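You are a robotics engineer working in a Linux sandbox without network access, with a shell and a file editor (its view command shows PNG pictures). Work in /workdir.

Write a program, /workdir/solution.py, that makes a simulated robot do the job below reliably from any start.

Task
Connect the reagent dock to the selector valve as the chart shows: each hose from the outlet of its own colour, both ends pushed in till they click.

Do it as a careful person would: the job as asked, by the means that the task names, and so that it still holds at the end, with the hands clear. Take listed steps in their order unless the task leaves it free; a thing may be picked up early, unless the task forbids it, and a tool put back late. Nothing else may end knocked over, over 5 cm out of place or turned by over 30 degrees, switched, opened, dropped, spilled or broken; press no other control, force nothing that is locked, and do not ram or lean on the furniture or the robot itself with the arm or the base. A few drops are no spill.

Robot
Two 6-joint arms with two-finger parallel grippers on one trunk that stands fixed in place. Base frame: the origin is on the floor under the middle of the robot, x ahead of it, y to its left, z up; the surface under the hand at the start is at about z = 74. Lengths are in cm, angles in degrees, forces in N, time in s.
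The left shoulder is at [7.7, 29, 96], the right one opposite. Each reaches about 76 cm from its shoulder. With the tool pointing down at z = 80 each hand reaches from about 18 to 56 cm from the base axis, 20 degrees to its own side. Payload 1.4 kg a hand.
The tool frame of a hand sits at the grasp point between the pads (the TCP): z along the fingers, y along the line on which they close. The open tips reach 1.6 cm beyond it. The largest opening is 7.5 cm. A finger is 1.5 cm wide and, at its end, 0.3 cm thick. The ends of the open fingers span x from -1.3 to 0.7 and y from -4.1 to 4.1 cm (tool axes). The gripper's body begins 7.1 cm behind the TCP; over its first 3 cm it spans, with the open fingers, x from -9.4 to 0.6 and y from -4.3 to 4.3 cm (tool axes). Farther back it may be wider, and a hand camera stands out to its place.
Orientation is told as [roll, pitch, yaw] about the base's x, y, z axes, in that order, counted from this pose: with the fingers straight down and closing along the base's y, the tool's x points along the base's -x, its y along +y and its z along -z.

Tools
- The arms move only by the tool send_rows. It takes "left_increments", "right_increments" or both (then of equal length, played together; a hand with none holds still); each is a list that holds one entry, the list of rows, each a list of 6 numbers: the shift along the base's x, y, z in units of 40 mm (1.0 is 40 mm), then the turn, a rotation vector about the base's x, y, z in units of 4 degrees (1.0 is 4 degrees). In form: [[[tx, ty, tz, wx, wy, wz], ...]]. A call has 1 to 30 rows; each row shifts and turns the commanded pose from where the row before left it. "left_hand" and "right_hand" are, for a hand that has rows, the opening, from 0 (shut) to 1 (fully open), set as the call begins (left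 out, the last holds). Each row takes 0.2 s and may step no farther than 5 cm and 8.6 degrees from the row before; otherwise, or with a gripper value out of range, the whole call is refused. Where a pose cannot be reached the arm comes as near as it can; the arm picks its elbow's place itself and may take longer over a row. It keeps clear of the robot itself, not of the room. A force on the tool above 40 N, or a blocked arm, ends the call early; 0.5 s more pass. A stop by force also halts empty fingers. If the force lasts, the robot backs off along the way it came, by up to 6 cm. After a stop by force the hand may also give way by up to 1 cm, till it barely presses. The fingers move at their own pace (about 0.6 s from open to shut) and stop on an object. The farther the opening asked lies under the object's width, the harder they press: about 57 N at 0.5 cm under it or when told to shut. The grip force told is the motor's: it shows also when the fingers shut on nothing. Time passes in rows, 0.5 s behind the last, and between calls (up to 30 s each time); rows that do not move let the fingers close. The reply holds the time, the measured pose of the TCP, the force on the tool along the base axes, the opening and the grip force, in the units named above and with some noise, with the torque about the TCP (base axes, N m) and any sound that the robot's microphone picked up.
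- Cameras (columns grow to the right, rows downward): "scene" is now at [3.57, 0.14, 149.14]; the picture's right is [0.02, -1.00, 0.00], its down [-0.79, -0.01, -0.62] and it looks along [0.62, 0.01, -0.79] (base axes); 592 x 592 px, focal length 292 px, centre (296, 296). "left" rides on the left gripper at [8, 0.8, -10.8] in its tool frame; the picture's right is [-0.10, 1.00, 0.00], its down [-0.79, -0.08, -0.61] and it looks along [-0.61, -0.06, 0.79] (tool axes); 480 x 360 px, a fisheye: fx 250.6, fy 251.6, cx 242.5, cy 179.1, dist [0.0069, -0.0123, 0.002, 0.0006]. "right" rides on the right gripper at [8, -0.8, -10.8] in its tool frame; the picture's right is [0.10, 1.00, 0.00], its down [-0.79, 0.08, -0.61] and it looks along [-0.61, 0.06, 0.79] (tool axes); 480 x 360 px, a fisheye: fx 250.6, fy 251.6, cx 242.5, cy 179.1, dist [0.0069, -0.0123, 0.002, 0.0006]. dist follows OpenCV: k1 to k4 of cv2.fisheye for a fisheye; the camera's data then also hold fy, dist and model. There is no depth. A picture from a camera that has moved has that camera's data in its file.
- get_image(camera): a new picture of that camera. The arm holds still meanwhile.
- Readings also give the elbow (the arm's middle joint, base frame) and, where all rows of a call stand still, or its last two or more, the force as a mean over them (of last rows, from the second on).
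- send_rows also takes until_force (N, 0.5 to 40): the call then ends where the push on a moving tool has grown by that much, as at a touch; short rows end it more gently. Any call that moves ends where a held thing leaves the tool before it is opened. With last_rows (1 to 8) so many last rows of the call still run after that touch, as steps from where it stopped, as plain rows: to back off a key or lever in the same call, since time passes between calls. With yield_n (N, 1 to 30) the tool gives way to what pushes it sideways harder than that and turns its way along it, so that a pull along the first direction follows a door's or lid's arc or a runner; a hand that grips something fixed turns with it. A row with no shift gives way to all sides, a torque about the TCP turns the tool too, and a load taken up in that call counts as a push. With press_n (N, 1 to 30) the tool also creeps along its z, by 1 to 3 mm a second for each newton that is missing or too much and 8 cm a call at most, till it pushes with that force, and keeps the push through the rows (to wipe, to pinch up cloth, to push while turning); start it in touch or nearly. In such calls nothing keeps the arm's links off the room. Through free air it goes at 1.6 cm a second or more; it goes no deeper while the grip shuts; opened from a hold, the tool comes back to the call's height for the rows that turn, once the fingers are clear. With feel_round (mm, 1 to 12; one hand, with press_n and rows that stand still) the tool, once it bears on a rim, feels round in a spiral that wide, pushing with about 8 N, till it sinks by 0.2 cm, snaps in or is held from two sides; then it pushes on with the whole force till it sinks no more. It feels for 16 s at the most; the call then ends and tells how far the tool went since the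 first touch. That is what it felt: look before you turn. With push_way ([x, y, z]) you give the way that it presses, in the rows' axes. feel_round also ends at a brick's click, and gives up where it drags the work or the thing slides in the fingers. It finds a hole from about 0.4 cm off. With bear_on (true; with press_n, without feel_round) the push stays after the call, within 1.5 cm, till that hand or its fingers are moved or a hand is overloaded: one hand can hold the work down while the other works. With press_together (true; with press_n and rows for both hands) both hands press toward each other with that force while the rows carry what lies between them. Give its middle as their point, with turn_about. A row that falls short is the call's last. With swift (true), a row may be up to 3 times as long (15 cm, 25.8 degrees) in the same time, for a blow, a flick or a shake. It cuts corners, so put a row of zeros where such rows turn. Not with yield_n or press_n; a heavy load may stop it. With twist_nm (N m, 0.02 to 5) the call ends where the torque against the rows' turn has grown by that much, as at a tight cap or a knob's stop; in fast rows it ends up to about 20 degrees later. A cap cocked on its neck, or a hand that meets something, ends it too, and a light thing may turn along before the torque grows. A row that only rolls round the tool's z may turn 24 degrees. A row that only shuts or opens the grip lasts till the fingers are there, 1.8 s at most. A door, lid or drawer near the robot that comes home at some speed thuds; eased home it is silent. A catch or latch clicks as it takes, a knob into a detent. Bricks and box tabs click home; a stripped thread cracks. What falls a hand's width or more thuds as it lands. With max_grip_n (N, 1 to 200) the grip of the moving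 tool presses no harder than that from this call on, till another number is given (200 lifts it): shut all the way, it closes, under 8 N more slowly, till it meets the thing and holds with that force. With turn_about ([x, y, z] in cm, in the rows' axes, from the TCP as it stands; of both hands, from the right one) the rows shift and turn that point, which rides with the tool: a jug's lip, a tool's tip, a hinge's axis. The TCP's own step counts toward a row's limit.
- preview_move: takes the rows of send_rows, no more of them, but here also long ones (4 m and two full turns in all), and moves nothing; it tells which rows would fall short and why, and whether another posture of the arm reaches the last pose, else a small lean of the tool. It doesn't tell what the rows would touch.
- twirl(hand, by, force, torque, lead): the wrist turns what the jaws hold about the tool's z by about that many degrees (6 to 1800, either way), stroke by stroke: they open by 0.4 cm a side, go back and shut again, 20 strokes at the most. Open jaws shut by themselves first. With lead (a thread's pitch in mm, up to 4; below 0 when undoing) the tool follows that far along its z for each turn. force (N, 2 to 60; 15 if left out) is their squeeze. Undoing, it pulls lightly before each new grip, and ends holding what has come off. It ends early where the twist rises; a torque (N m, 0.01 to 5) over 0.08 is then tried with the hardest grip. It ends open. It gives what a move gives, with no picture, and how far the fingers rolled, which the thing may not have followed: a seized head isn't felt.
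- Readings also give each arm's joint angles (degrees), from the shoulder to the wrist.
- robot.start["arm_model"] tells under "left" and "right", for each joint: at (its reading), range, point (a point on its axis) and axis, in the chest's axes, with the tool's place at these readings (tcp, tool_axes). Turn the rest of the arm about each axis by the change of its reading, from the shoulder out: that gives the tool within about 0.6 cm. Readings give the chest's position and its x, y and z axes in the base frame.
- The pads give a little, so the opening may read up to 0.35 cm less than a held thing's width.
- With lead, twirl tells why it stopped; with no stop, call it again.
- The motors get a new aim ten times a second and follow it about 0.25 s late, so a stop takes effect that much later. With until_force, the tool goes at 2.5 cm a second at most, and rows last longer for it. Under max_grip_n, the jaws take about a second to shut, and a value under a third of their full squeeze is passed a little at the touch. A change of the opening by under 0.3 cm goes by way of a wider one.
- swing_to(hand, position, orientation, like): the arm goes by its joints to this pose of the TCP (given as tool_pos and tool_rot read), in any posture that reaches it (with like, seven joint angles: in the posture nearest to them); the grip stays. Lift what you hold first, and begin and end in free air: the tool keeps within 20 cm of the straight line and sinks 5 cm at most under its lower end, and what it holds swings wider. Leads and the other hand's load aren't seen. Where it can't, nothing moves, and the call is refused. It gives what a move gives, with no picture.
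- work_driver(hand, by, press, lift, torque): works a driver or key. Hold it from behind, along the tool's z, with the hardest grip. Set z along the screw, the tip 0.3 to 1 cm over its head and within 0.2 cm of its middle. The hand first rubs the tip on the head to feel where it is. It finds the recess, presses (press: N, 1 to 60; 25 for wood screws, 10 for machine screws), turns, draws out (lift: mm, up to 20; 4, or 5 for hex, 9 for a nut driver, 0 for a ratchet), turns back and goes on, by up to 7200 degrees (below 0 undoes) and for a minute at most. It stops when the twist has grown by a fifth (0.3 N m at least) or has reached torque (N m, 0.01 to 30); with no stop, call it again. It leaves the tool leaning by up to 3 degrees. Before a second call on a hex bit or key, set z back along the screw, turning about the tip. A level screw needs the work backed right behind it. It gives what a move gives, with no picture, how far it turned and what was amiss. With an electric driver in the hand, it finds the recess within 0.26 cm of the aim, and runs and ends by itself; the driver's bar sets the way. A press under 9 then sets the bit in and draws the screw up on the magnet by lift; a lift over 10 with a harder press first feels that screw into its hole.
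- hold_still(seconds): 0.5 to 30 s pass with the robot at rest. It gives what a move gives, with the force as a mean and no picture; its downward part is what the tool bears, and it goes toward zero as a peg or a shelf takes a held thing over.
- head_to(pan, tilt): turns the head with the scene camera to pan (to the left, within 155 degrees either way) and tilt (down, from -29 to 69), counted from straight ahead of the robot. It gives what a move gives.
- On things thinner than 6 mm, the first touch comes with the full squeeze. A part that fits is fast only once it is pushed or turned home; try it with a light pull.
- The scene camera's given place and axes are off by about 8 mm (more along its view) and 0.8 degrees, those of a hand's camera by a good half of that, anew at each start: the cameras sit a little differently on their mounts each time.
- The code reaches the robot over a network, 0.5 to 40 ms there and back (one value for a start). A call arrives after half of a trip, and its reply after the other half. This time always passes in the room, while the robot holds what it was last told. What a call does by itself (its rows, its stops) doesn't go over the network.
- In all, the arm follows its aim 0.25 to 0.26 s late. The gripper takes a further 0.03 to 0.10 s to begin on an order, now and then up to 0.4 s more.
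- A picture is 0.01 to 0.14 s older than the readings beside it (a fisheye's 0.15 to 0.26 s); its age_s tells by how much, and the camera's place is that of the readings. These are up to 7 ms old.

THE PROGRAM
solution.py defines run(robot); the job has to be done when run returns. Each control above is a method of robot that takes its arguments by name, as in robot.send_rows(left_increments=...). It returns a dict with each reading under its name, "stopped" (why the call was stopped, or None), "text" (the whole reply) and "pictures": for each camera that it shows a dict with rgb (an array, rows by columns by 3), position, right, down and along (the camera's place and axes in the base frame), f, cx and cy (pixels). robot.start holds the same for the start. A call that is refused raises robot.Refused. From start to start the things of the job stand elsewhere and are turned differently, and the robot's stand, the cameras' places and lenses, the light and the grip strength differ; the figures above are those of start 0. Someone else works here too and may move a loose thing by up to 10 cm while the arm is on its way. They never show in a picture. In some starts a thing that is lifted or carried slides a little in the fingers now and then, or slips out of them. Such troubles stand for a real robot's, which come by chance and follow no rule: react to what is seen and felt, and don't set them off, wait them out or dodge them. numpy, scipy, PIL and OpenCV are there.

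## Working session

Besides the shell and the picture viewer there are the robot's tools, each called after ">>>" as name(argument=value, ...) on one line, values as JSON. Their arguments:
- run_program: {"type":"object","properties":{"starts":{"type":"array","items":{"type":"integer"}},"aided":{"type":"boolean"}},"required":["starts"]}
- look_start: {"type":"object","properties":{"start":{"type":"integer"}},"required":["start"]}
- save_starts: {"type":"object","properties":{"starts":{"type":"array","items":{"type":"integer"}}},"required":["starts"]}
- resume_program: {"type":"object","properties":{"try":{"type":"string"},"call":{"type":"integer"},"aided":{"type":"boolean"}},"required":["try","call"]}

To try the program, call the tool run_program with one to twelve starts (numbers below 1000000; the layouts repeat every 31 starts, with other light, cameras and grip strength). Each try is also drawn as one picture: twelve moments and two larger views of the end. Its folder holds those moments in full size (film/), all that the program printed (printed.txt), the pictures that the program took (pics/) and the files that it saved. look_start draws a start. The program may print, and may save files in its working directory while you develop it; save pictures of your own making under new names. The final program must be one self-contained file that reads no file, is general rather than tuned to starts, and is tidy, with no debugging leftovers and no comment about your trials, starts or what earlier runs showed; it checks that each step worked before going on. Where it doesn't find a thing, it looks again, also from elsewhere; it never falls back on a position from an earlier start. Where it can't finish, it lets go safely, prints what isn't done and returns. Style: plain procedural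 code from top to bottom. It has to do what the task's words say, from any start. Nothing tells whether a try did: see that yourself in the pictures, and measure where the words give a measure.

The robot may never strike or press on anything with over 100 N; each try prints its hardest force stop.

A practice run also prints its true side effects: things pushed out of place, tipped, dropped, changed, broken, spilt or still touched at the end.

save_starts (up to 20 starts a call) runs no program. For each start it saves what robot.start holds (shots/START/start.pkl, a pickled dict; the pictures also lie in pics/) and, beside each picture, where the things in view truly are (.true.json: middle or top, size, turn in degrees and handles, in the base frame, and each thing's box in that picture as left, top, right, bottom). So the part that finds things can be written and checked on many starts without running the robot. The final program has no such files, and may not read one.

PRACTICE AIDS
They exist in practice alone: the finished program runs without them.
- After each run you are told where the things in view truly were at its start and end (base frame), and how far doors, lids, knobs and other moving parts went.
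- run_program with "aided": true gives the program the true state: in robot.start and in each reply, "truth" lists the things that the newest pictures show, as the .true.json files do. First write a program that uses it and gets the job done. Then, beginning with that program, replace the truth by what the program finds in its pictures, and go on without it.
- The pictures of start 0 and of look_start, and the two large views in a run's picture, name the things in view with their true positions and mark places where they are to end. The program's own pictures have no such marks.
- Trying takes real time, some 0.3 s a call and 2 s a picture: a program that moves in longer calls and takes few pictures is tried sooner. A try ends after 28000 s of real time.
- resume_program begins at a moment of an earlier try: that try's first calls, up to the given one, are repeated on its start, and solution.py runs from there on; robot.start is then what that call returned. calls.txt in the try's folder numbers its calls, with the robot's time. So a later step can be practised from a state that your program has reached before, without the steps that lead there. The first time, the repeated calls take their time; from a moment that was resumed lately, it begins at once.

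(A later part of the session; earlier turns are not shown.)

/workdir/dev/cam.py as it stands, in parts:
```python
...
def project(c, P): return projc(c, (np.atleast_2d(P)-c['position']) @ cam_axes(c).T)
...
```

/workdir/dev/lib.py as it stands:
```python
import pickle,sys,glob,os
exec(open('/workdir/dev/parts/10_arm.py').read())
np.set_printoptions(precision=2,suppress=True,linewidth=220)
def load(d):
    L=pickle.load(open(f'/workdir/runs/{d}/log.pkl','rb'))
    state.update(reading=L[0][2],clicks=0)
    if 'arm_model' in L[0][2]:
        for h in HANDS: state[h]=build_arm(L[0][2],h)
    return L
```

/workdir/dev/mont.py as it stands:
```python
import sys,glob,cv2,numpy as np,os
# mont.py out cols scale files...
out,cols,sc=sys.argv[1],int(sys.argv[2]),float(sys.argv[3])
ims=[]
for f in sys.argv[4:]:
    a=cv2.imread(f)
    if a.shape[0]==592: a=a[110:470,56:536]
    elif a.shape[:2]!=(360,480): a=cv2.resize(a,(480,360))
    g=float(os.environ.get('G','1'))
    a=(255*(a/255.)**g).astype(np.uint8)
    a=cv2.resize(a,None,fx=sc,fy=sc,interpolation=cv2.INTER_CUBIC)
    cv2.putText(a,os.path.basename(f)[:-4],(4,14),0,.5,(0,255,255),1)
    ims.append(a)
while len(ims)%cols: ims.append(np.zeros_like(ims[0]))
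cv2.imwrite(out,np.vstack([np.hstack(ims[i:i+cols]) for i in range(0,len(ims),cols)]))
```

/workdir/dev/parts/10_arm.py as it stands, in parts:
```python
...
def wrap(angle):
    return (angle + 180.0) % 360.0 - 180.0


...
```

>>> run_program(starts=[1,2,4,6,7,8,9,11,12,13,16,18])

```text
start 1: the program ran to its end; ended at 6 s after 8 calls; force stops 0; side effects: none; picture: runs/016_start1/film.png
truly, at the start (base frame, cm): blue hose middle [36.8, 7.0, 74.3]; blue coupling middle [37.0, 34.3, 74.7], turned 1.0 degrees; blue coupling middle [37.0, -20.3, 74.6], turned 0.0 degrees; green hose middle [43.5, 3.0, 74.3]; green coupling middle [43.8, 30.3, 74.7], turned 1.0 degrees; green coupling middle [43.8, -24.3, 74.6], turned 0.0 degrees; red hose middle [29.3, 5.0, 74.3]; red coupling middle [27.7, 32.3, 74.7], turned 5.0 degrees; red coupling middle [31.3, -22.1, 74.6], turned 4.0 degrees; purple hose middle [46.9, 5.0, 74.3]; purple coupling middle [47.2, 32.3, 74.7], turned 1.0 degrees; purple coupling middle [47.2, -22.3, 74.6], turned 0.0 degrees; orange hose middle [37.6, -4.3, 74.4]; orange coupling middle [31.1, 21.6, 74.6], turned -178.0 degrees; orange coupling middle [42.8, -30.3, 74.7], turned 180.0 degrees; reagent dock middle [58.6, 21.4, 77.3], turned -87.0 degrees
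truly, at the end (base frame, cm): blue hose middle [36.8, 7.0, 74.3]; blue coupling middle [37.0, 34.3, 74.7], turned 1.0 degrees; blue coupling middle [37.0, -20.3, 74.6], turned 0.0 degrees; green hose middle [43.5, 3.0, 74.3]; green coupling middle [43.8, 30.3, 74.7], turned 1.0 degrees; green coupling middle [43.8, -24.3, 74.6], turned 0.0 degrees; red hose middle [29.3, 5.0, 74.3]; red coupling middle [27.7, 32.3, 74.7], turned 5.0 degrees; red coupling middle [31.3, -22.1, 74.6], turned 4.0 degrees; purple hose middle [46.9, 5.0, 74.3]; purple coupling middle [47.2, 32.3, 74.7], turned 1.0 degrees; purple coupling middle [47.2, -22.3, 74.6], turned 0.0 degrees; orange hose middle [37.6, -4.3, 74.4]; orange coupling middle [31.1, 21.6, 74.6], turned -178.0 degrees; orange coupling middle [42.8, -30.3, 74.7], turned 180.0 degrees; head block middle [35.0, 57.6, 74.7], turned -90.0 degrees

start 2: the program ran to its end; ended at 6 s after 8 calls; force stops 0; side effects: none; picture: runs/016_start2/film.png
truly, at the start (base frame, cm): blue hose middle [31.3, 9.2, 74.3]; blue coupling middle [32.0, 36.4, 74.7], turned 0.0 degrees; blue coupling middle [31.0, -18.1, 74.6], turned -1.0 degrees; green hose middle [38.5, -2.0, 74.3]; green coupling middle [38.8, 25.3, 74.7], turned 1.0 degrees; green coupling middle [38.8, -29.3, 74.6], turned 0.0 degrees; red hose middle [27.6, -0.4, 74.3]; red coupling middle [29.0, 26.8, 74.7], turned -1.0 degrees; red coupling middle [26.8, -27.6, 74.6], turned -2.0 degrees; purple hose middle [41.9, 0.0, 74.3]; purple coupling middle [42.2, 27.3, 74.7], turned 1.0 degrees; purple coupling middle [42.2, -27.3, 74.6], turned 0.0 degrees; orange hose middle [34.2, 1.0, 74.3]; orange coupling middle [34.9, 28.2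, 74.7], turned 0.0 degrees; orange coupling middle [33.9, -26.3, 74.6], turned -1.0 degrees; reagent dock middle [52.8, 16.1, 77.3], turned -96.0 degrees
truly, at the end (base frame, cm): blue hose middle [31.3, 9.2, 74.3]; blue coupling middle [32.0, 36.4, 74.7], turned 0.0 degrees; blue coupling middle [31.0, -18.1, 74.6], turned -1.0 degrees; green hose middle [38.5, -2.0, 74.3]; green coupling middle [38.8, 25.3, 74.7], turned 1.0 degrees; green coupling middle [38.8, -29.3, 74.6], turned 0.0 degrees; red hose middle [27.6, -0.4, 74.3]; red coupling middle [29.0, 26.8, 74.7], turned -1.0 degrees; red coupling middle [26.8, -27.6, 74.6], turned -2.0 degrees; purple hose middle [41.9, 0.0, 74.3]; purple coupling middle [42.2, 27.3, 74.7], turned 1.0 degrees; purple coupling middle [42.2, -27.3, 74.6], turned 0.0 degrees; orange hose middle [34.2, 1.0, 74.3]; orange coupling middle [34.9, 28.2, 74.7], turned 0.0 degrees; orange coupling middle [33.9, -26.3, 74.6], turned -1.0 degrees; head block middle [30.0, 52.6, 74.7], turned -90.0 degrees

start 4: the program ran to its end; ended at 7 s after 8 calls; force stops 0; side effects: none; picture: runs/016_start4/film.png
truly, at the start (base frame, cm): blue hose middle [30.0, 22.2, 74.3]; blue coupling middle [29.3, 49.5, 74.7], turned 3.0 degrees; blue coupling middle [31.1, -5.0, 74.6], turned 2.0 degrees; green hose middle [40.3, 8.4, 74.5]; green coupling middle [33.3, 33.1, 74.8], turned -148.0 degrees; green coupling middle [42.0, -18.7, 74.7], turned -175.0 degrees; red hose middle [25.8, 10.2, 74.3]; red coupling middle [24.4, 37.4, 74.7], turned 5.0 degrees; red coupling middle [27.7, -17.0, 74.6], turned 4.0 degrees; purple hose middle [40.0, 18.9, 74.3]; purple coupling middle [38.2, 45.9, 74.6],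 turned -172.0 degrees; purple coupling middle [39.4, -8.1, 74.7], turned -175.0 degrees; orange hose middle [33.7, 14.4, 74.3]; orange coupling middle [34.5, 41.7, 74.7], turned 0.0 degrees; orange coupling middle [33.5, -12.8, 74.6], turned -1.0 degrees; reagent dock middle [52.7, 29.8, 77.3], turned -86.0 degrees
truly, at the end (base frame, cm): blue hose middle [30.0, 22.2, 74.3]; blue coupling middle [29.3, 49.5, 74.7], turned 3.0 degrees; blue coupling middle [31.1, -5.0, 74.6], turned 2.0 degrees; green hose middle [40.3, 8.4, 74.5]; green coupling middle [33.3, 33.1, 74.8], turned -148.0 degrees; green coupling middle [42.0, -18.7, 74.7], turned -175.0 degrees; red hose middle [25.8, 10.2, 74.3]; red coupling middle [24.4, 37.4, 74.7], turned 5.0 degrees; red coupling middle [27.7, -17.0, 74.6], turned 4.0 degrees; purple hose middle [40.0, 18.9, 74.3]; purple coupling middle [38.2, 45.9, 74.6], turned -172.0 degrees; purple coupling middle [39.4, -8.1, 74.7], turned -175.0 degrees; orange hose middle [33.7, 14.4, 74.3]; orange coupling middle [34.5, 41.7, 74.7], turned 0.0 degrees; orange coupling middle [33.5, -12.8, 74.6], turned -1.0 degrees; reagent dock middle [52.7, 29.8, 77.3], turned -86.0 degrees

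start 6: the program ran to its end; ended at 6 s after 8 calls; force stops 0; side effects: none; picture: runs/016_start6/film.png
truly, at the start (base frame, cm): blue hose middle [31.7, 12.0, 74.3]; blue coupling middle [32.0, 39.3, 74.7], turned 1.0 degrees; blue coupling middle [32.0, -15.3, 74.6], turned 0.0 degrees; green hose middle [40.9, 0.1, 74.3]; green coupling middle [36.8, 27.0, 74.7], turned 10.0 degrees; green coupling middle [45.6, -26.7, 74.6], turned 3.0 degrees; red hose middle [28.1, 4.3, 74.3]; red coupling middle [25.0, 31.4, 74.7], turned 8.0 degrees; red coupling middle [31.7, -22.7, 74.6], turned 7.0 degrees; purple hose middle [41.6, 9.7, 74.3]; purple coupling middle [41.3, 36.8, 74.7], turned 10.0 degrees; purple coupling middle [41.2, -17.5, 74.6], turned 2.0 degrees; orange hose middle [35.1, 11.0, 74.3]; orange coupling middle [35.4, 38.3, 74.7], turned 1.0 degrees; orange coupling middle [35.4, -16.3, 74.6], turned 0.0 degrees; reagent dock middle [52.9, 24.4, 77.3], turned -96.0 degrees
truly, at the end (base frame, cm): blue hose middle [31.7, 12.0, 74.3]; blue coupling middle [32.0, 39.3, 74.7], turned 1.0 degrees; blue coupling middle [32.0, -15.3, 74.6], turned 0.0 degrees; green hose middle [40.9, 0.1, 74.3]; green coupling middle [36.8, 27.0, 74.7], turned 10.0 degrees; green coupling middle [45.6, -26.7, 74.6], turned 3.0 degrees; red hose middle [28.1, 4.3, 74.3]; red coupling middle [25.0, 31.4, 74.7], turned 8.0 degrees; red coupling middle [31.7, -22.7, 74.6], turned 7.0 degrees; purple hose middle [41.6, 9.7, 74.3]; purple coupling middle [41.3, 36.8, 74.7], turned 10.0 degrees; purple coupling middle [41.2, -17.5, 74.6], turned 2.0 degrees; orange hose middle [35.1, 11.0, 74.3]; orange coupling middle [35.4, 38.3, 74.7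], turned 1.0 degrees; orange coupling middle [35.4, -16.3, 74.6], turned 0.0 degrees; head block middle [30.0, 62.6, 74.7], turned -90.0 degrees

start 7: the program ran to its end; ended at 6 s after 8 calls; force stops 0; side effects: none; picture: runs/016_start7/film.png
truly, at the start (base frame, cm): blue hose middle [31.7, 17.0, 74.3]; blue coupling middle [32.0, 44.3, 74.7], turned 1.0 degrees; blue coupling middle [32.0, -10.3, 74.6], turned 0.0 degrees; green hose middle [41.1, 5.5, 74.3]; green coupling middle [40.3, 32.7, 74.7], turned 3.0 degrees; green coupling middle [42.3, -21.7, 74.6], turned 2.0 degrees; red hose middle [25.3, 10.0, 74.3]; red coupling middle [27.9, 37.2, 74.7], turned -4.0 degrees; red coupling middle [23.2, -17.1, 74.6], turned -5.0 degrees; purple hose middle [46.4, 23.3, 74.3]; purple coupling middle [50.3, 50.3, 74.7], turned -7.0 degrees; purple coupling middle [46.8, -3.5, 74.6], turned 12.0 degrees; orange hose middle [36.8, 14.6, 74.3]; orange coupling middle [38.0, 41.9, 74.7], turned -1.0 degrees; orange coupling middle [36.1, -12.6, 74.6], turned -2.0 degrees; reagent dock middle [53.7, 29.6, 77.3], turned -86.0 degrees
truly, at the end (base frame, cm): blue hose middle [31.7, 17.0, 74.3]; blue coupling middle [32.0, 44.3, 74.7], turned 1.0 degrees; blue coupling middle [32.0, -10.3, 74.6], turned 0.0 degrees; green hose middle [41.1, 5.5, 74.3]; green coupling middle [40.3, 32.7, 74.7], turned 3.0 degrees; green coupling middle [42.3, -21.7, 74.6], turned 2.0 degrees; red hose middle [25.3, 10.0, 74.3]; red coupling middle [27.9, 37.2, 74.7], turned -4.0 degrees; red coupling middle [23.2, -17.1, 74.6], turned -5.0 degrees; purple hose middle [46.4, 23.3, 74.3]; purple coupling middle [50.3, 50.3, 74.7], turned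 -7.0 degrees; purple coupling middle [46.8, -3.5, 74.6], turned 12.0 degrees; orange hose middle [36.8, 14.6, 74.3]; orange coupling middle [38.0, 41.9, 74.7], turned -1.0 degrees; orange coupling middle [36.1, -12.6, 74.6], turned -2.0 degrees; reagent dock middle [53.7, 29.6, 77.3], turned -86.0 degrees

start 8: the program ran to its end; ended at 6 s after 8 calls; force stops 0; side effects: none; picture: runs/016_start8/film.png
truly, at the start (base frame, cm): blue hose middle [37.1, 12.6, 74.3]; blue coupling middle [38.8, 39.8, 74.7], turned -2.0 degrees; blue coupling middle [35.8, -14.6, 74.6], turned -3.0 degrees; green hose middle [40.0, -7.4, 74.3]; green coupling middle [43.0, 19.7, 74.7], turned -5.0 degrees; green coupling middle [37.4, -34.6, 74.6], turned -6.0 degrees; red hose middle [30.0, -1.8, 74.3]; red coupling middle [30.0, 25.4, 74.7], turned 2.0 degrees; red coupling middle [30.5, -29.1, 74.6], turned 1.0 degrees; purple hose middle [47.1, 0.6, 74.3]; purple coupling middle [47.5, 27.8, 74.7], turned 0.0 degrees; purple coupling middle [47.2, -26.7, 74.6], turned 0.0 degrees; orange hose middle [44.6, 12.3, 74.3]; orange coupling middle [45.0, 39.5, 74.7], turned 0.0 degrees; orange coupling middle [44.6, -15.0, 74.6], turned 0.0 degrees; reagent dock middle [58.2, 19.0, 77.3], turned -85.0 degrees
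truly, at the end (base frame, cm): blue hose middle [37.1, 12.6, 74.3]; blue coupling middle [38.8, 39.8, 74.7], turned -2.0 degrees; blue coupling middle [35.8, -14.6, 74.6], turned -3.0 degrees; green hose middle [40.0, -7.4, 74.3]; green coupling middle [43.0, 19.7, 74.7], turned -5.0 degrees; green coupling middle [37.4, -34.6, 74.6], turned -6.0 degrees; red hose middle [30.0, -1.8, 74.3]; red coupling middle [30.0, 25.4, 74.7], turned 2.0 degrees; red coupling middle [30.5, -29.1, 74.6], turned 1.0 degrees; purple hose middle [47.1, 0.6, 74.3]; purple coupling middle [47.5, 27.8, 74.7], turned 0.0 degrees; purple coupling middle [47.2, -26.7, 74.6], turned 0.0 degrees; orange hose middle [44.6, 12.3, 74.3]; orange coupling middle [45.0, 39.5, 74.7], turned 0.0 degrees; orange coupling middle [44.6, -15.0, 74.6], turned 0.0 degrees; head block middle [35.0, 57.6, 74.7], turned -90.0 degrees

start 9: the program ran to its end; ended at 6 s after 8 calls; force stops 0; side effects: none; picture: runs/016_start9/film.png
truly, at the start (base frame, cm): blue hose middle [34.0, 22.0, 74.3]; blue coupling middle [37.5, 49.1, 74.7], turned -6.0 degrees; blue coupling middle [30.9, -5.0, 74.6], turned -7.0 degrees; green hose middle [38.5, 8.0, 74.3]; green coupling middle [38.8, 35.3, 74.7], turned 1.0 degrees; green coupling middle [38.8, -19.3, 74.6], turned 0.0 degrees; red hose middle [27.8, 14.3, 74.3]; red coupling middle [31.2, 41.4, 74.7], turned -6.0 degrees; red coupling middle [24.7, -12.8, 74.6], turned -7.0 degrees; purple hose middle [42.6, 7.3, 74.3]; purple coupling middle [42.2, 34.5, 74.7], turned 2.0 degrees; purple coupling middle [43.5, -20.0, 74.6], turned 1.0 degrees; orange hose middle [35.6, 14.7, 74.3]; orange coupling middle [38.0, 41.9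, 74.7], turned -4.0 degrees; orange coupling middle [33.7, -12.5, 74.6], turned -4.0 degrees; reagent dock middle [52.0, 25.6, 77.3], turned -91.0 degrees
truly, at the end (base frame, cm): blue hose middle [34.0, 22.0, 74.3]; blue coupling middle [37.5, 49.1, 74.7], turned -6.0 degrees; blue coupling middle [30.9, -5.0, 74.6], turned -7.0 degrees; green hose middle [38.5, 8.0, 74.3]; green coupling middle [38.8, 35.3, 74.7], turned 1.0 degrees; green coupling middle [38.8, -19.3, 74.6], turned 0.0 degrees; red hose middle [27.8, 14.3, 74.3]; red coupling middle [31.2, 41.4, 74.7], turned -6.0 degrees; red coupling middle [24.7, -12.8, 74.6], turned -7.0 degrees; purple hose middle [42.6, 7.3, 74.3]; purple coupling middle [42.2, 34.5, 74.7], turned 2.0 degrees; purple coupling middle [43.5, -20.0, 74.6], turned 1.0 degrees; orange hose middle [35.6, 14.7, 74.3]; orange coupling middle [38.0, 41.9, 74.7], turned -4.0 degrees; orange coupling middle [33.7, -12.5, 74.6], turned -4.0 degrees; head block middle [30.0, 62.6, 74.7], turned -90.0 degrees

start 11: the program ran to its end; ended at 6 s after 8 calls; force stops 0; side effects: none; picture: runs/016_start11/film.png
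truly, at the start (base frame, cm): blue hose middle [31.7, 12.0, 74.3]; blue coupling middle [32.0, 39.3, 74.7], turned 1.0 degrees; blue coupling middle [32.0, -15.3, 74.6], turned 0.0 degrees; green hose middle [38.5, 8.0, 74.3]; green coupling middle [38.8, 35.3, 74.7], turned 1.0 degrees; green coupling middle [38.8, -19.3, 74.6], turned 0.0 degrees; red hose middle [29.2, -0.8, 74.3]; red coupling middle [25.2, 26.2, 74.7], turned 10.0 degrees; red coupling middle [33.7, -27.7, 74.6], turned 9.0 degrees; purple hose middle [42.2, 14.8, 74.3]; purple coupling middle [42.7, 42.0, 74.7], turned 0.0 degrees; purple coupling middle [42.3, -12.5, 74.6], turned 0.0 degrees; orange hose middle [35.5, 16.1, 74.3]; orange coupling middle [35.8, 43.3, 74.7], turned 1.0 degrees; orange coupling middle [35.6, -11.2, 74.6], turned 0.0 degrees; reagent dock middle [53.3, 25.4, 77.3], turned -88.0 degrees
truly, at the end (base frame, cm): blue hose middle [31.7, 12.0, 74.3]; blue coupling middle [32.0, 39.3, 74.7], turned 1.0 degrees; blue coupling middle [32.0, -15.3, 74.6], turned 0.0 degrees; green hose middle [38.5, 8.0, 74.3]; green coupling middle [38.8, 35.3, 74.7], turned 1.0 degrees; green coupling middle [38.8, -19.3, 74.6], turned 0.0 degrees; red hose middle [29.2, -0.8, 74.3]; red coupling middle [25.2, 26.2, 74.7], turned 10.0 degrees; red coupling middle [33.7, -27.7, 74.6], turned 9.0 degrees; purple hose middle [42.2, 14.8, 74.3]; purple coupling middle [42.7, 42.0, 74.7], turned 0.0 degrees; purple coupling middle [42.3, -12.5, 74.6], turned 0.0 degrees; orange hose middle [35.5, 16.1, 74.3]; orange coupling middle [35.8, 43.3, 74.7], turned 1.0 degrees; orange coupling middle [35.6, -11.2, 74.6], turned 0.0 degrees; head block middle [30.0, 62.6, 74.7], turned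 -90.0 degrees

start 12: the program ran to its end; ended at 6 s after 8 calls; force stops 0; side effects: none; picture: runs/016_start12/film.png
truly, at the start (base frame, cm): blue hose middle [30.3, -3.4, 74.3]; blue coupling middle [31.7, 23.9, 74.7], turned -2.0 degrees; blue coupling middle [29.4, -30.6, 74.6], turned -2.0 degrees; green hose middle [47.6, -1.6, 74.3]; green coupling middle [44.8, 25.4, 74.7], turned 8.0 degrees; green coupling middle [51.2, -28.5, 74.6], turned 5.0 degrees; red hose middle [35.6, 13.1, 74.3]; red coupling middle [40.4, 39.9, 74.7], turned -9.0 degrees; red coupling middle [31.3, -13.8, 74.6], turned -10.0 degrees; purple hose middle [47.4, -0.3, 74.3]; purple coupling middle [48.5, 27.0, 74.7], turned 0.0 degrees; purple coupling middle [46.8, -27.5, 74.6], turned 2.0 degrees; orange hose middle [36.5, 0.0, 74.3]; orange coupling middle [39.3, 27.1, 74.7], turned -5.0 degrees; orange coupling middle [34.1, -27.1, 74.6], turned -5.0 degrees; reagent dock middle [58.7, 19.4, 77.3], turned -92.0 degrees
truly, at the end (base frame, cm): blue hose middle [30.3, -3.4, 74.3]; blue coupling middle [31.7, 23.9, 74.7], turned -2.0 degrees; blue coupling middle [29.4, -30.6, 74.6], turned -2.0 degrees; green hose middle [47.6, -1.6, 74.3]; green coupling middle [44.8, 25.4, 74.7], turned 8.0 degrees; green coupling middle [51.2, -28.5, 74.6], turned 5.0 degrees; red hose middle [35.6, 13.1, 74.3]; red coupling middle [40.4, 39.9, 74.7], turned -9.0 degrees; red coupling middle [31.3, -13.8, 74.6], turned -10.0 degrees; purple hose middle [47.4, -0.3, 74.3]; purple coupling middle [48.5, 27.0, 74.7], turned 0.0 degrees; purple coupling middle [46.8, -27.5, 74.6], turned 2.0 degrees; orange hose middle [36.5, 0.0, 74.3]; orange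 coupling middle [39.3, 27.1, 74.7], turned -5.0 degrees; orange coupling middle [34.1, -27.1, 74.6], turned -5.0 degrees; head block middle [35.0, 57.6, 74.7], turned -90.0 degrees

start 13: the program ran to its end; ended at 6 s after 8 calls; force stops 0; side effects: none; picture: runs/016_start13/film.png
truly, at the start (base frame, cm): blue hose middle [31.6, 17.0, 74.4]; blue coupling middle [32.0, 44.3, 74.7], turned 1.0 degrees; blue coupling middle [32.0, -10.2, 74.6], turned 0.0 degrees; green hose middle [38.5, 8.2, 74.3]; green coupling middle [37.7, 35.5, 74.7], turned 2.0 degrees; green coupling middle [40.1, -19.0, 74.6], turned 3.0 degrees; red hose middle [26.3, 7.8, 74.3]; red coupling middle [27.9, 35.0, 74.7], turned -2.0 degrees; red coupling middle [25.4, -19.4, 74.6], turned -4.0 degrees; purple hose middle [45.6, 21.8, 74.2]; purple coupling middle [48.4, 48.9, 74.7], turned -10.0 degrees; purple coupling middle [43.3, -5.3, 74.6], turned -5.0 degrees; orange hose middle [31.8, 18.8, 74.3]; orange coupling middle [38.5, 44.9, 74.7], turned -13.0 degrees; orange coupling middle [33.6, -5.1, 74.7], turned 42.0 degrees; reagent dock middle [51.6, 30.5, 77.3], turned -90.0 degrees
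truly, at the end (base frame, cm): blue hose middle [31.6, 17.0, 74.4]; blue coupling middle [32.0, 44.3, 74.7], turned 1.0 degrees; blue coupling middle [32.0, -10.2, 74.6], turned 0.0 degrees; green hose middle [38.5, 8.2, 74.3]; green coupling middle [37.7, 35.5, 74.7], turned 2.0 degrees; green coupling middle [40.1, -19.0, 74.6], turned 3.0 degrees; red hose middle [26.3, 7.8, 74.3]; red coupling middle [27.9, 35.0, 74.7], turned -2.0 degrees; red coupling middle [25.4, -19.4, 74.6], turned -4.0 degrees; purple hose middle [45.6, 21.8, 74.2]; purple coupling middle [48.4, 48.9, 74.7], turned -10.0 degrees; purple coupling middle [43.3, -5.3, 74.6], turned -5.0 degrees; orange hose middle [31.8, 18.8, 74.3]; orange coupling middle [38.5, 44.9, 74.7], turned -13.0 degrees; orange coupling middle [33.6, -5.1, 74.7], turned 42.0 degrees; reagent dock middle [51.6, 30.5, 77.3], turned -90.0 degrees

start 16: the program ran to its end; ended at 6 s after 8 calls; force stops 0; side effects: none; picture: runs/016_start16/film.png
truly, at the start (base frame, cm): blue hose middle [24.4, 0.8, 74.4]; blue coupling middle [24.3, 27.2, 74.7], turned -13.0 degrees; blue coupling middle [27.4, -25.9, 74.6], turned -3.0 degrees; green hose middle [41.3, 1.2, 74.4]; green coupling middle [38.7, 27.9, 74.7], turned -1.0 degrees; green coupling middle [47.2, -25.2, 74.6], turned 8.0 degrees; red hose middle [25.7, 14.4, 74.3]; red coupling middle [29.9, 41.3, 74.7], turned -7.0 degrees; red coupling middle [22.9, -12.3, 74.6], turned 4.0 degrees; purple hose middle [41.1, 14.7, 74.3]; purple coupling middle [39.6, 40.8, 74.7], turned 10.0 degrees; purple coupling middle [29.0, -5.1, 74.7], turned -76.0 degrees; orange hose middle [34.3, 7.5, 74.3]; orange coupling middle [35.5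, 34.8, 74.7], turned 0.0 degrees; orange coupling middle [33.7, -19.7, 74.6], turned -2.0 degrees; reagent dock middle [52.4, 26.5, 77.3], turned -92.0 degrees
truly, at the end (base frame, cm): blue hose middle [24.4, 0.8, 74.4]; blue coupling middle [24.3, 27.2, 74.7], turned -13.0 degrees; blue coupling middle [27.4, -25.9, 74.6], turned -3.0 degrees; green hose middle [41.3, 1.2, 74.4]; green coupling middle [38.7, 27.9, 74.7], turned -1.0 degrees; green coupling middle [47.2, -25.2, 74.6], turned 8.0 degrees; red hose middle [25.7, 14.4, 74.3]; red coupling middle [29.9, 41.3, 74.7], turned -7.0 degrees; red coupling middle [22.9, -12.3, 74.6], turned 4.0 degrees; purple hose middle [41.1, 14.7, 74.3]; purple coupling middle [39.6, 40.8, 74.7], turned 10.0 degrees; purple coupling middle [29.0, -5.1, 74.7], turned -76.0 degrees; orange hose middle [34.3, 7.5, 74.3]; orange coupling middle [35.5, 34.8, 74.7], turned 0.0 degrees; orange coupling middle [33.7, -19.7, 74.6], turned -2.0 degrees; head block middle [30.0, 62.6, 74.7], turned -90.0 degrees

start 18: the program ran to its end; ended at 6 s after 8 calls; force stops 0; side effects: none; picture: runs/016_start18/film.png
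truly, at the start (base frame, cm): blue hose middle [31.7, 12.0, 74.3]; blue coupling middle [32.0, 39.3, 74.7], turned 1.0 degrees; blue coupling middle [32.0, -15.3, 74.6], turned 0.0 degrees; green hose middle [38.6, -0.6, 74.3]; green coupling middle [39.9, 26.7, 74.7], turned -1.0 degrees; green coupling middle [37.7, -27.8, 74.6], turned -2.0 degrees; red hose middle [27.5, 3.8, 74.3]; red coupling middle [28.2, 31.0, 74.7], turned 0.0 degrees; red coupling middle [27.4, -23.5, 74.6], turned -1.0 degrees; purple hose middle [45.6, 17.3, 74.3]; purple coupling middle [49.1, 44.3, 74.6], turned -5.0 degrees; purple coupling middle [42.4, -9.7, 74.6], turned -7.0 degrees; orange hose middle [35.1, 11.0, 74.3]; orange coupling middle [35.4, 38.3, 74.7], turned 1.0 degrees; orange coupling middle [35.4, -16.3, 74.6], turned 0.0 degrees; reagent dock middle [53.2, 24.8, 77.3], turned -85.0 degrees
truly, at the end (base frame, cm): blue hose middle [31.7, 12.0, 74.3]; blue coupling middle [32.0, 39.3, 74.7], turned 1.0 degrees; blue coupling middle [32.0, -15.3, 74.6], turned 0.0 degrees; green hose middle [38.6, -0.6, 74.3]; green coupling middle [39.9, 26.7, 74.7], turned -1.0 degrees; green coupling middle [37.7, -27.8, 74.6], turned -2.0 degrees; red hose middle [27.5, 3.8, 74.3]; red coupling middle [28.2, 31.0, 74.7], turned 0.0 degrees; red coupling middle [27.4, -23.5, 74.6], turned -1.0 degrees; purple hose middle [45.6, 17.3, 74.3]; purple coupling middle [49.1, 44.3, 74.6], turned -5.0 degrees; purple coupling middle [42.4, -9.7, 74.6], turned -7.0 degrees; orange hose middle [35.1, 11.0, 74.3]; orange coupling middle [35.4, 38.3, 74.7], turned 1.0 degrees; orange coupling middle [35.4, -16.3, 74.6], turned 0.0 degrees; head block middle [30.0, 62.6, 74.7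], turned -90.0 degrees
```

```bash
cd /workdir; python3 - <<'E'
import cv2,glob,numpy as np
ims=[]
for s in (1,2,4,6,7,8,9,11,12,13,16,18):
    f=sorted(glob.glob(f'runs/016_start{s}/pics/*scene.png'))[-1]
    a=cv2.imread(f)[150:450,40:500]; cv2.putText(a,str(s),(4,16),0,.6,(0,255,255),1); ims.append(a)
cv2.imwrite('v/a.png',np.vstack([np.hstack(ims[i:i+4]) for i in range(0,12,4)]))
E
```

```text
(no output)
```

View /workdir/v/a.png

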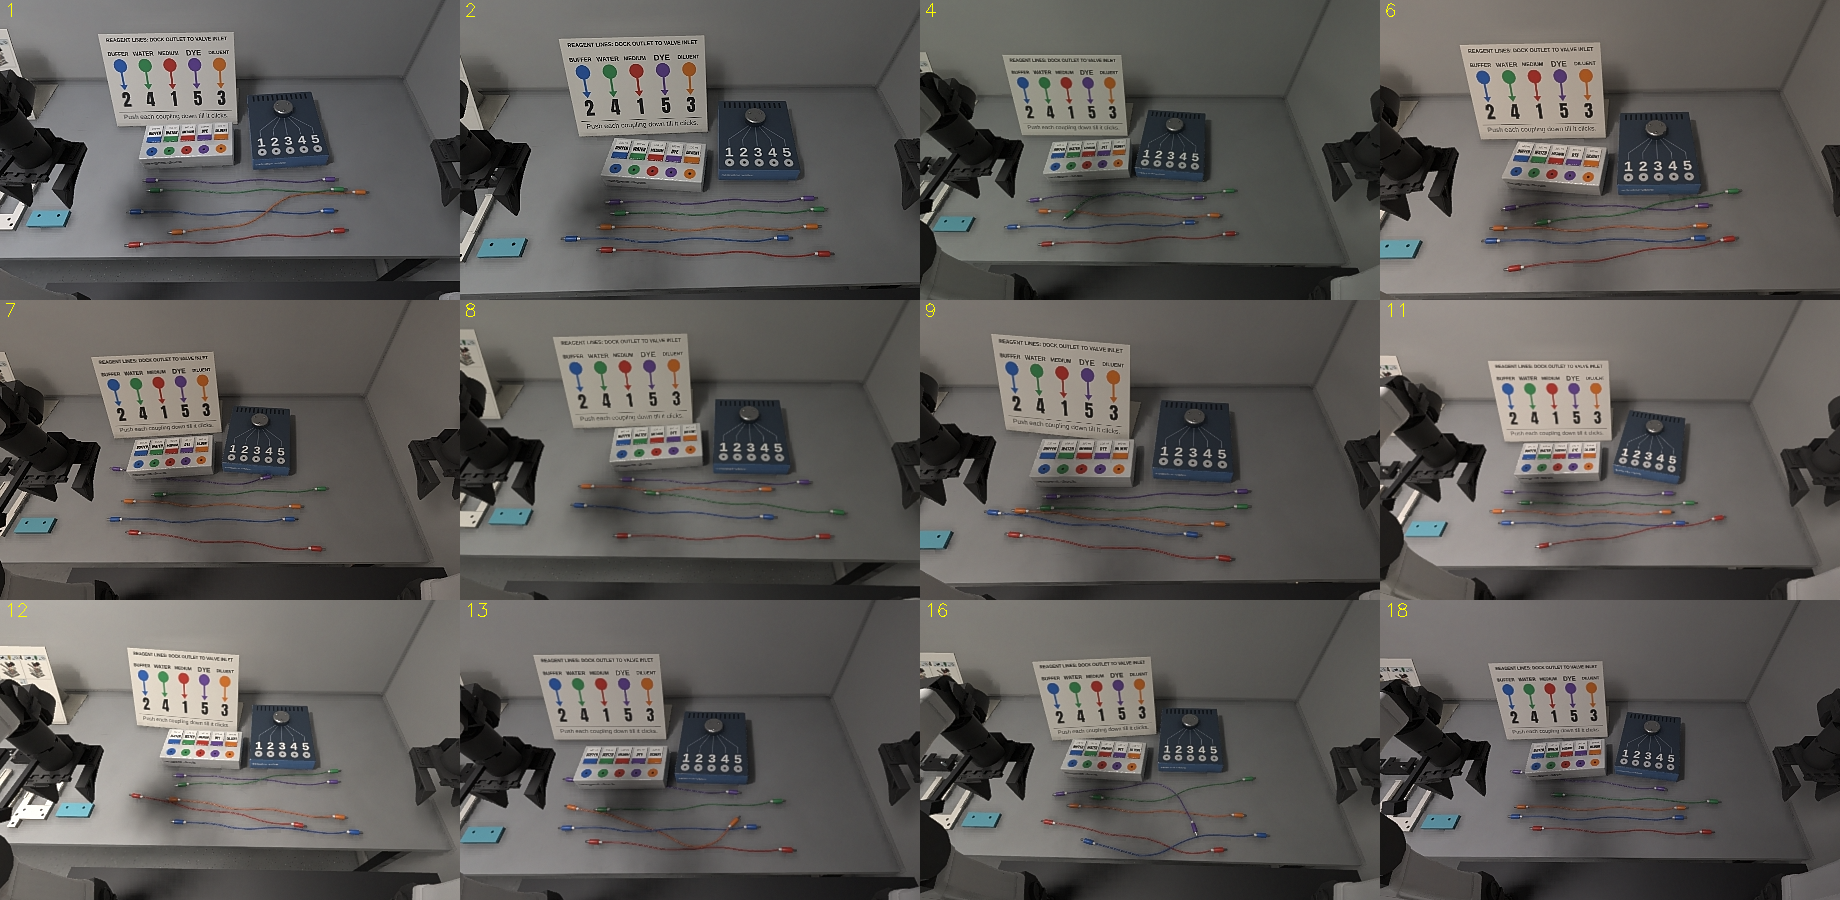

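```bash
cd /workdir; cat > dev/col.py <<'E'
import sys; sys.path.insert(0,'dev')
from lib import *
from cam import *
import collections
D=collections.defaultdict(list)
def tint(rgb):
    a=rgb.astype(np.float32)+4
    bright=a.mean(2)
    ratio=a/bright[...,None]
    m=(bright>np.percentile(bright,35))&(bright<245)
    a=a/np.median(ratio[m],0)
    mean=a.mean(2)
    u=(a[...,0]-.5*(a[...,1]+a[...,2]))/mean/1.5; v=(a[...,1]-a[...,2])*.866/mean/1.5
    return u,v,mean
for s in (1,2,4,6,7,8,9,11,12,13,16,18):
    L=load(f'016_start{s}')
    for n,kw,r in L:
        for name,c in r.get('pictures',{}).items():
            if n=='start' and name=='scene': continue
            if n!='start' and name!='scene': continue
            u,v,m=tint(c['rgb'])
            if name=='scene': print(s,c['f'],c['position'],np.median(m),end=' | ')
            for t in L[0][2]['truth']:
                if 'coupling' in t['name']:
                    x,y=project(c,t['centre'])[0].round().astype(int); w=6 if name=='scene' else 14
                    if not(w<x<u.shape[1]-w and w<y<u.shape[0]-w): continue
                    U,V,M=[cv2.blur(k,(3,3))[y-w:y+w,x-w:x+w] for k in (u,v,m)]
                    hue=np.degrees(np.arctan2(V,U)); ref={'red':0,'orange':27,'green':135,'blue':215,'purple':270}[t['name'].split()[0]]
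                    S=np.hypot(U,V)*(abs(wrap(hue-ref))<25)*M; i=np.unravel_index(S.argmax(),S.shape)
                    if S[i]/M[i]>.15: D[name=='scene',t['name']].append((ref+wrap(hue[i]-ref),S[i]/M[i],M[i]/np.median(m)))
print()
for k in sorted(D): print(k,len(D[k]),np.percentile(D[k],[3,50,97],axis=0).T.round(2).tolist())
E
python3 dev/col.py
```

```text
Traceback (most recent call last):
  File "/workdir/dev/col.py", line 23, in <module>
    for t in L[0][2]['truth']:
             ~~~~~~~^^^^^^^^^
KeyError: 'truth'
```

```bash
cd /workdir; cat >> dev/lib.py <<'E'
import json
def layout(s):
    T=[]
    for f in sorted(glob.glob(f'/workdir/shots/{s%31}/pics/*.true.json')):
        j=json.load(open(f)); j=j if isinstance(j,list) else j.get('things',j)
        for t in j:
            if not any(t['name']==o['name'] and np.linalg.norm(np.array(t['centre'])-o['centre'])<.5 for o in T): T.append(t)
    return T
E
sed -i "s/L\[0\]\[2\]\['truth'\]/layout(s)/" dev/col.py; python3 dev/col.py; python3 - <<'E'
import sys; sys.path.insert(0,'dev')
from lib import *
for s in range(31): print(s,[(t['name'][:5],t['centre'][:2],t['yaw']) for t in layout(s) if t['name'] in('reagent dock','selector valve')])
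E
```

```text
1 286.8 [  3.56  -0.01 149.13] 96.3502 | 2 291.4 [  3.57   0.02 149.13] 89.3706 | 4 247.4 [  3.56  -0.01 149.12] 85.35653 | 6 288.7 [  3.56  -0.01 149.13] 94.0035 | 7 240.2 [  3.54   0.02 149.11] 93.630516 | 8 280.3 [  3.54   0.   149.1 ] 85.66932 | 9 294.4 [  3.56  -0.01 149.12] 85.0644 | 11 246.7 [  3.57   0.   149.13] 110.328156 | 12 243.2 [  3.55   0.01 149.1 ] 120.32086 | 13 258.2 [  3.56   0.   149.12] 85.69648 | 16 236.8 [  3.56  -0.01 149.13] 89.651405 | 18 229.1 [  3.56   0.02 149.12] 83.33387 | 
(False, 'blue coupling') 44 [[218.18, 219.84, 221.22], [0.46, 0.56, 0.66], [0.69, 1.05, 1.45]]
(False, 'green coupling') 46 [[133.84, 136.23, 137.11], [0.3, 0.4, 0.44], [0.46, 0.88, 1.34]]
(False, 'orange coupling') 46 [[22.41, 23.64, 25.02], [0.53, 0.64, 0.75], [0.75, 1.17, 1.57]]
(False, 'purple coupling') 44 [[260.03, 261.95, 263.38], [0.26, 0.33, 0.39], [0.59, 1.06, 1.41]]
(False, 'red coupling') 42 [[2.18, 2.79, 3.48], [0.54, 0.75, 0.86], [0.66, 0.97, 1.37]]
(True, 'blue coupling') 24 [[219.62, 221.68, 223.35], [0.43, 0.49, 0.58], [0.72, 0.97, 1.24]]
(True, 'green coupling') 24 [[133.61, 137.16, 138.43], [0.27, 0.34, 0.39], [0.47, 0.74, 0.81]]
(True, 'orange coupling') 24 [[19.29, 21.61, 23.45], [0.47, 0.54, 0.65], [0.75, 1.06, 1.34]]
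(True, 'purple coupling') 24 [[257.63, 260.15, 261.91], [0.25, 0.32, 0.35], [0.59, 0.87, 1.17]]
(True, 'red coupling') 24 [[1.35, 2.13, 2.66], [0.48, 0.62, 0.71], [0.7, 0.89, 1.21]]
0 [('reage', [59.0, 19.1], -88.0)]
1 [('reage', [58.6, 21.4], -87.0)]
2 [('reage', [52.8, 16.1], -96.0)]
3 [('reage', [52.6, 18.0], -86.0)]
4 [('reage', [52.7, 29.8], -86.0)]
5 [('reage', [52.3, 14.9], -93.0)]
6 [('reage', [52.9, 24.4], -96.0)]
7 [('reage', [53.7, 29.6], -86.0)]
8 [('reage', [58.2, 19.0], -85.0)]
9 [('reage', [52.0, 25.6], -91.0)]
10 [('reage', [57.8, 30.1], -88.0)]
11 [('reage', [53.3, 25.4], -88.0)]
12 [('reage', [58.7, 19.4], -92.0)]
13 [('reage', [51.6, 30.5], -90.0)]
14 [('reage', [58.1, 20.2], -89.0)]
15 [('reage', [53.3, 13.8], -85.0)]
16 [('reage', [52.4, 26.5], -92.0)]
17 [('reage', [53.9, 24.3], -91.0)]
18 [('reage', [53.2, 24.8], -85.0)]
19 [('reage', [57.4, 15.8], -94.0)]
20 [('reage', [52.9, 20.8], -86.0)]
21 [('reage', [52.3, 23.6], -88.0)]
22 [('reage', [53.5, 24.2], -86.0)]
23 [('reage', [58.2, 20.4], -85.0)]
24 [('reage', [58.4, 29.2], -94.0)]
25 [('reage', [52.4, 25.1], -92.0)]
26 [('reage', [58.5, 21.4], -92.0)]
27 [('reage', [58.4, 17.7], -88.0)]
28 [('reage', [53.2, 26.6], -89.0)]
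29 []
30 [('reage', [58.3, 30.3], -88.0)]
```

```bash
cd /workdir; ls runs/016_start4/pics; python3 dev/mont.py v/a.png 4 1 $(for s in 4 8 12; do ls runs/016_start$s/pics/0*{left,right}.png | grep -v 000_; done)
```

```text
000_left.json
000_left.png
000_right.json
000_right.png
000_scene.json
000_scene.png
003_scene.json
003_scene.png
004_left.json
004_left.png
005_right.json
005_right.png
007_left.json
007_left.png
008_right.json
008_right.png
```

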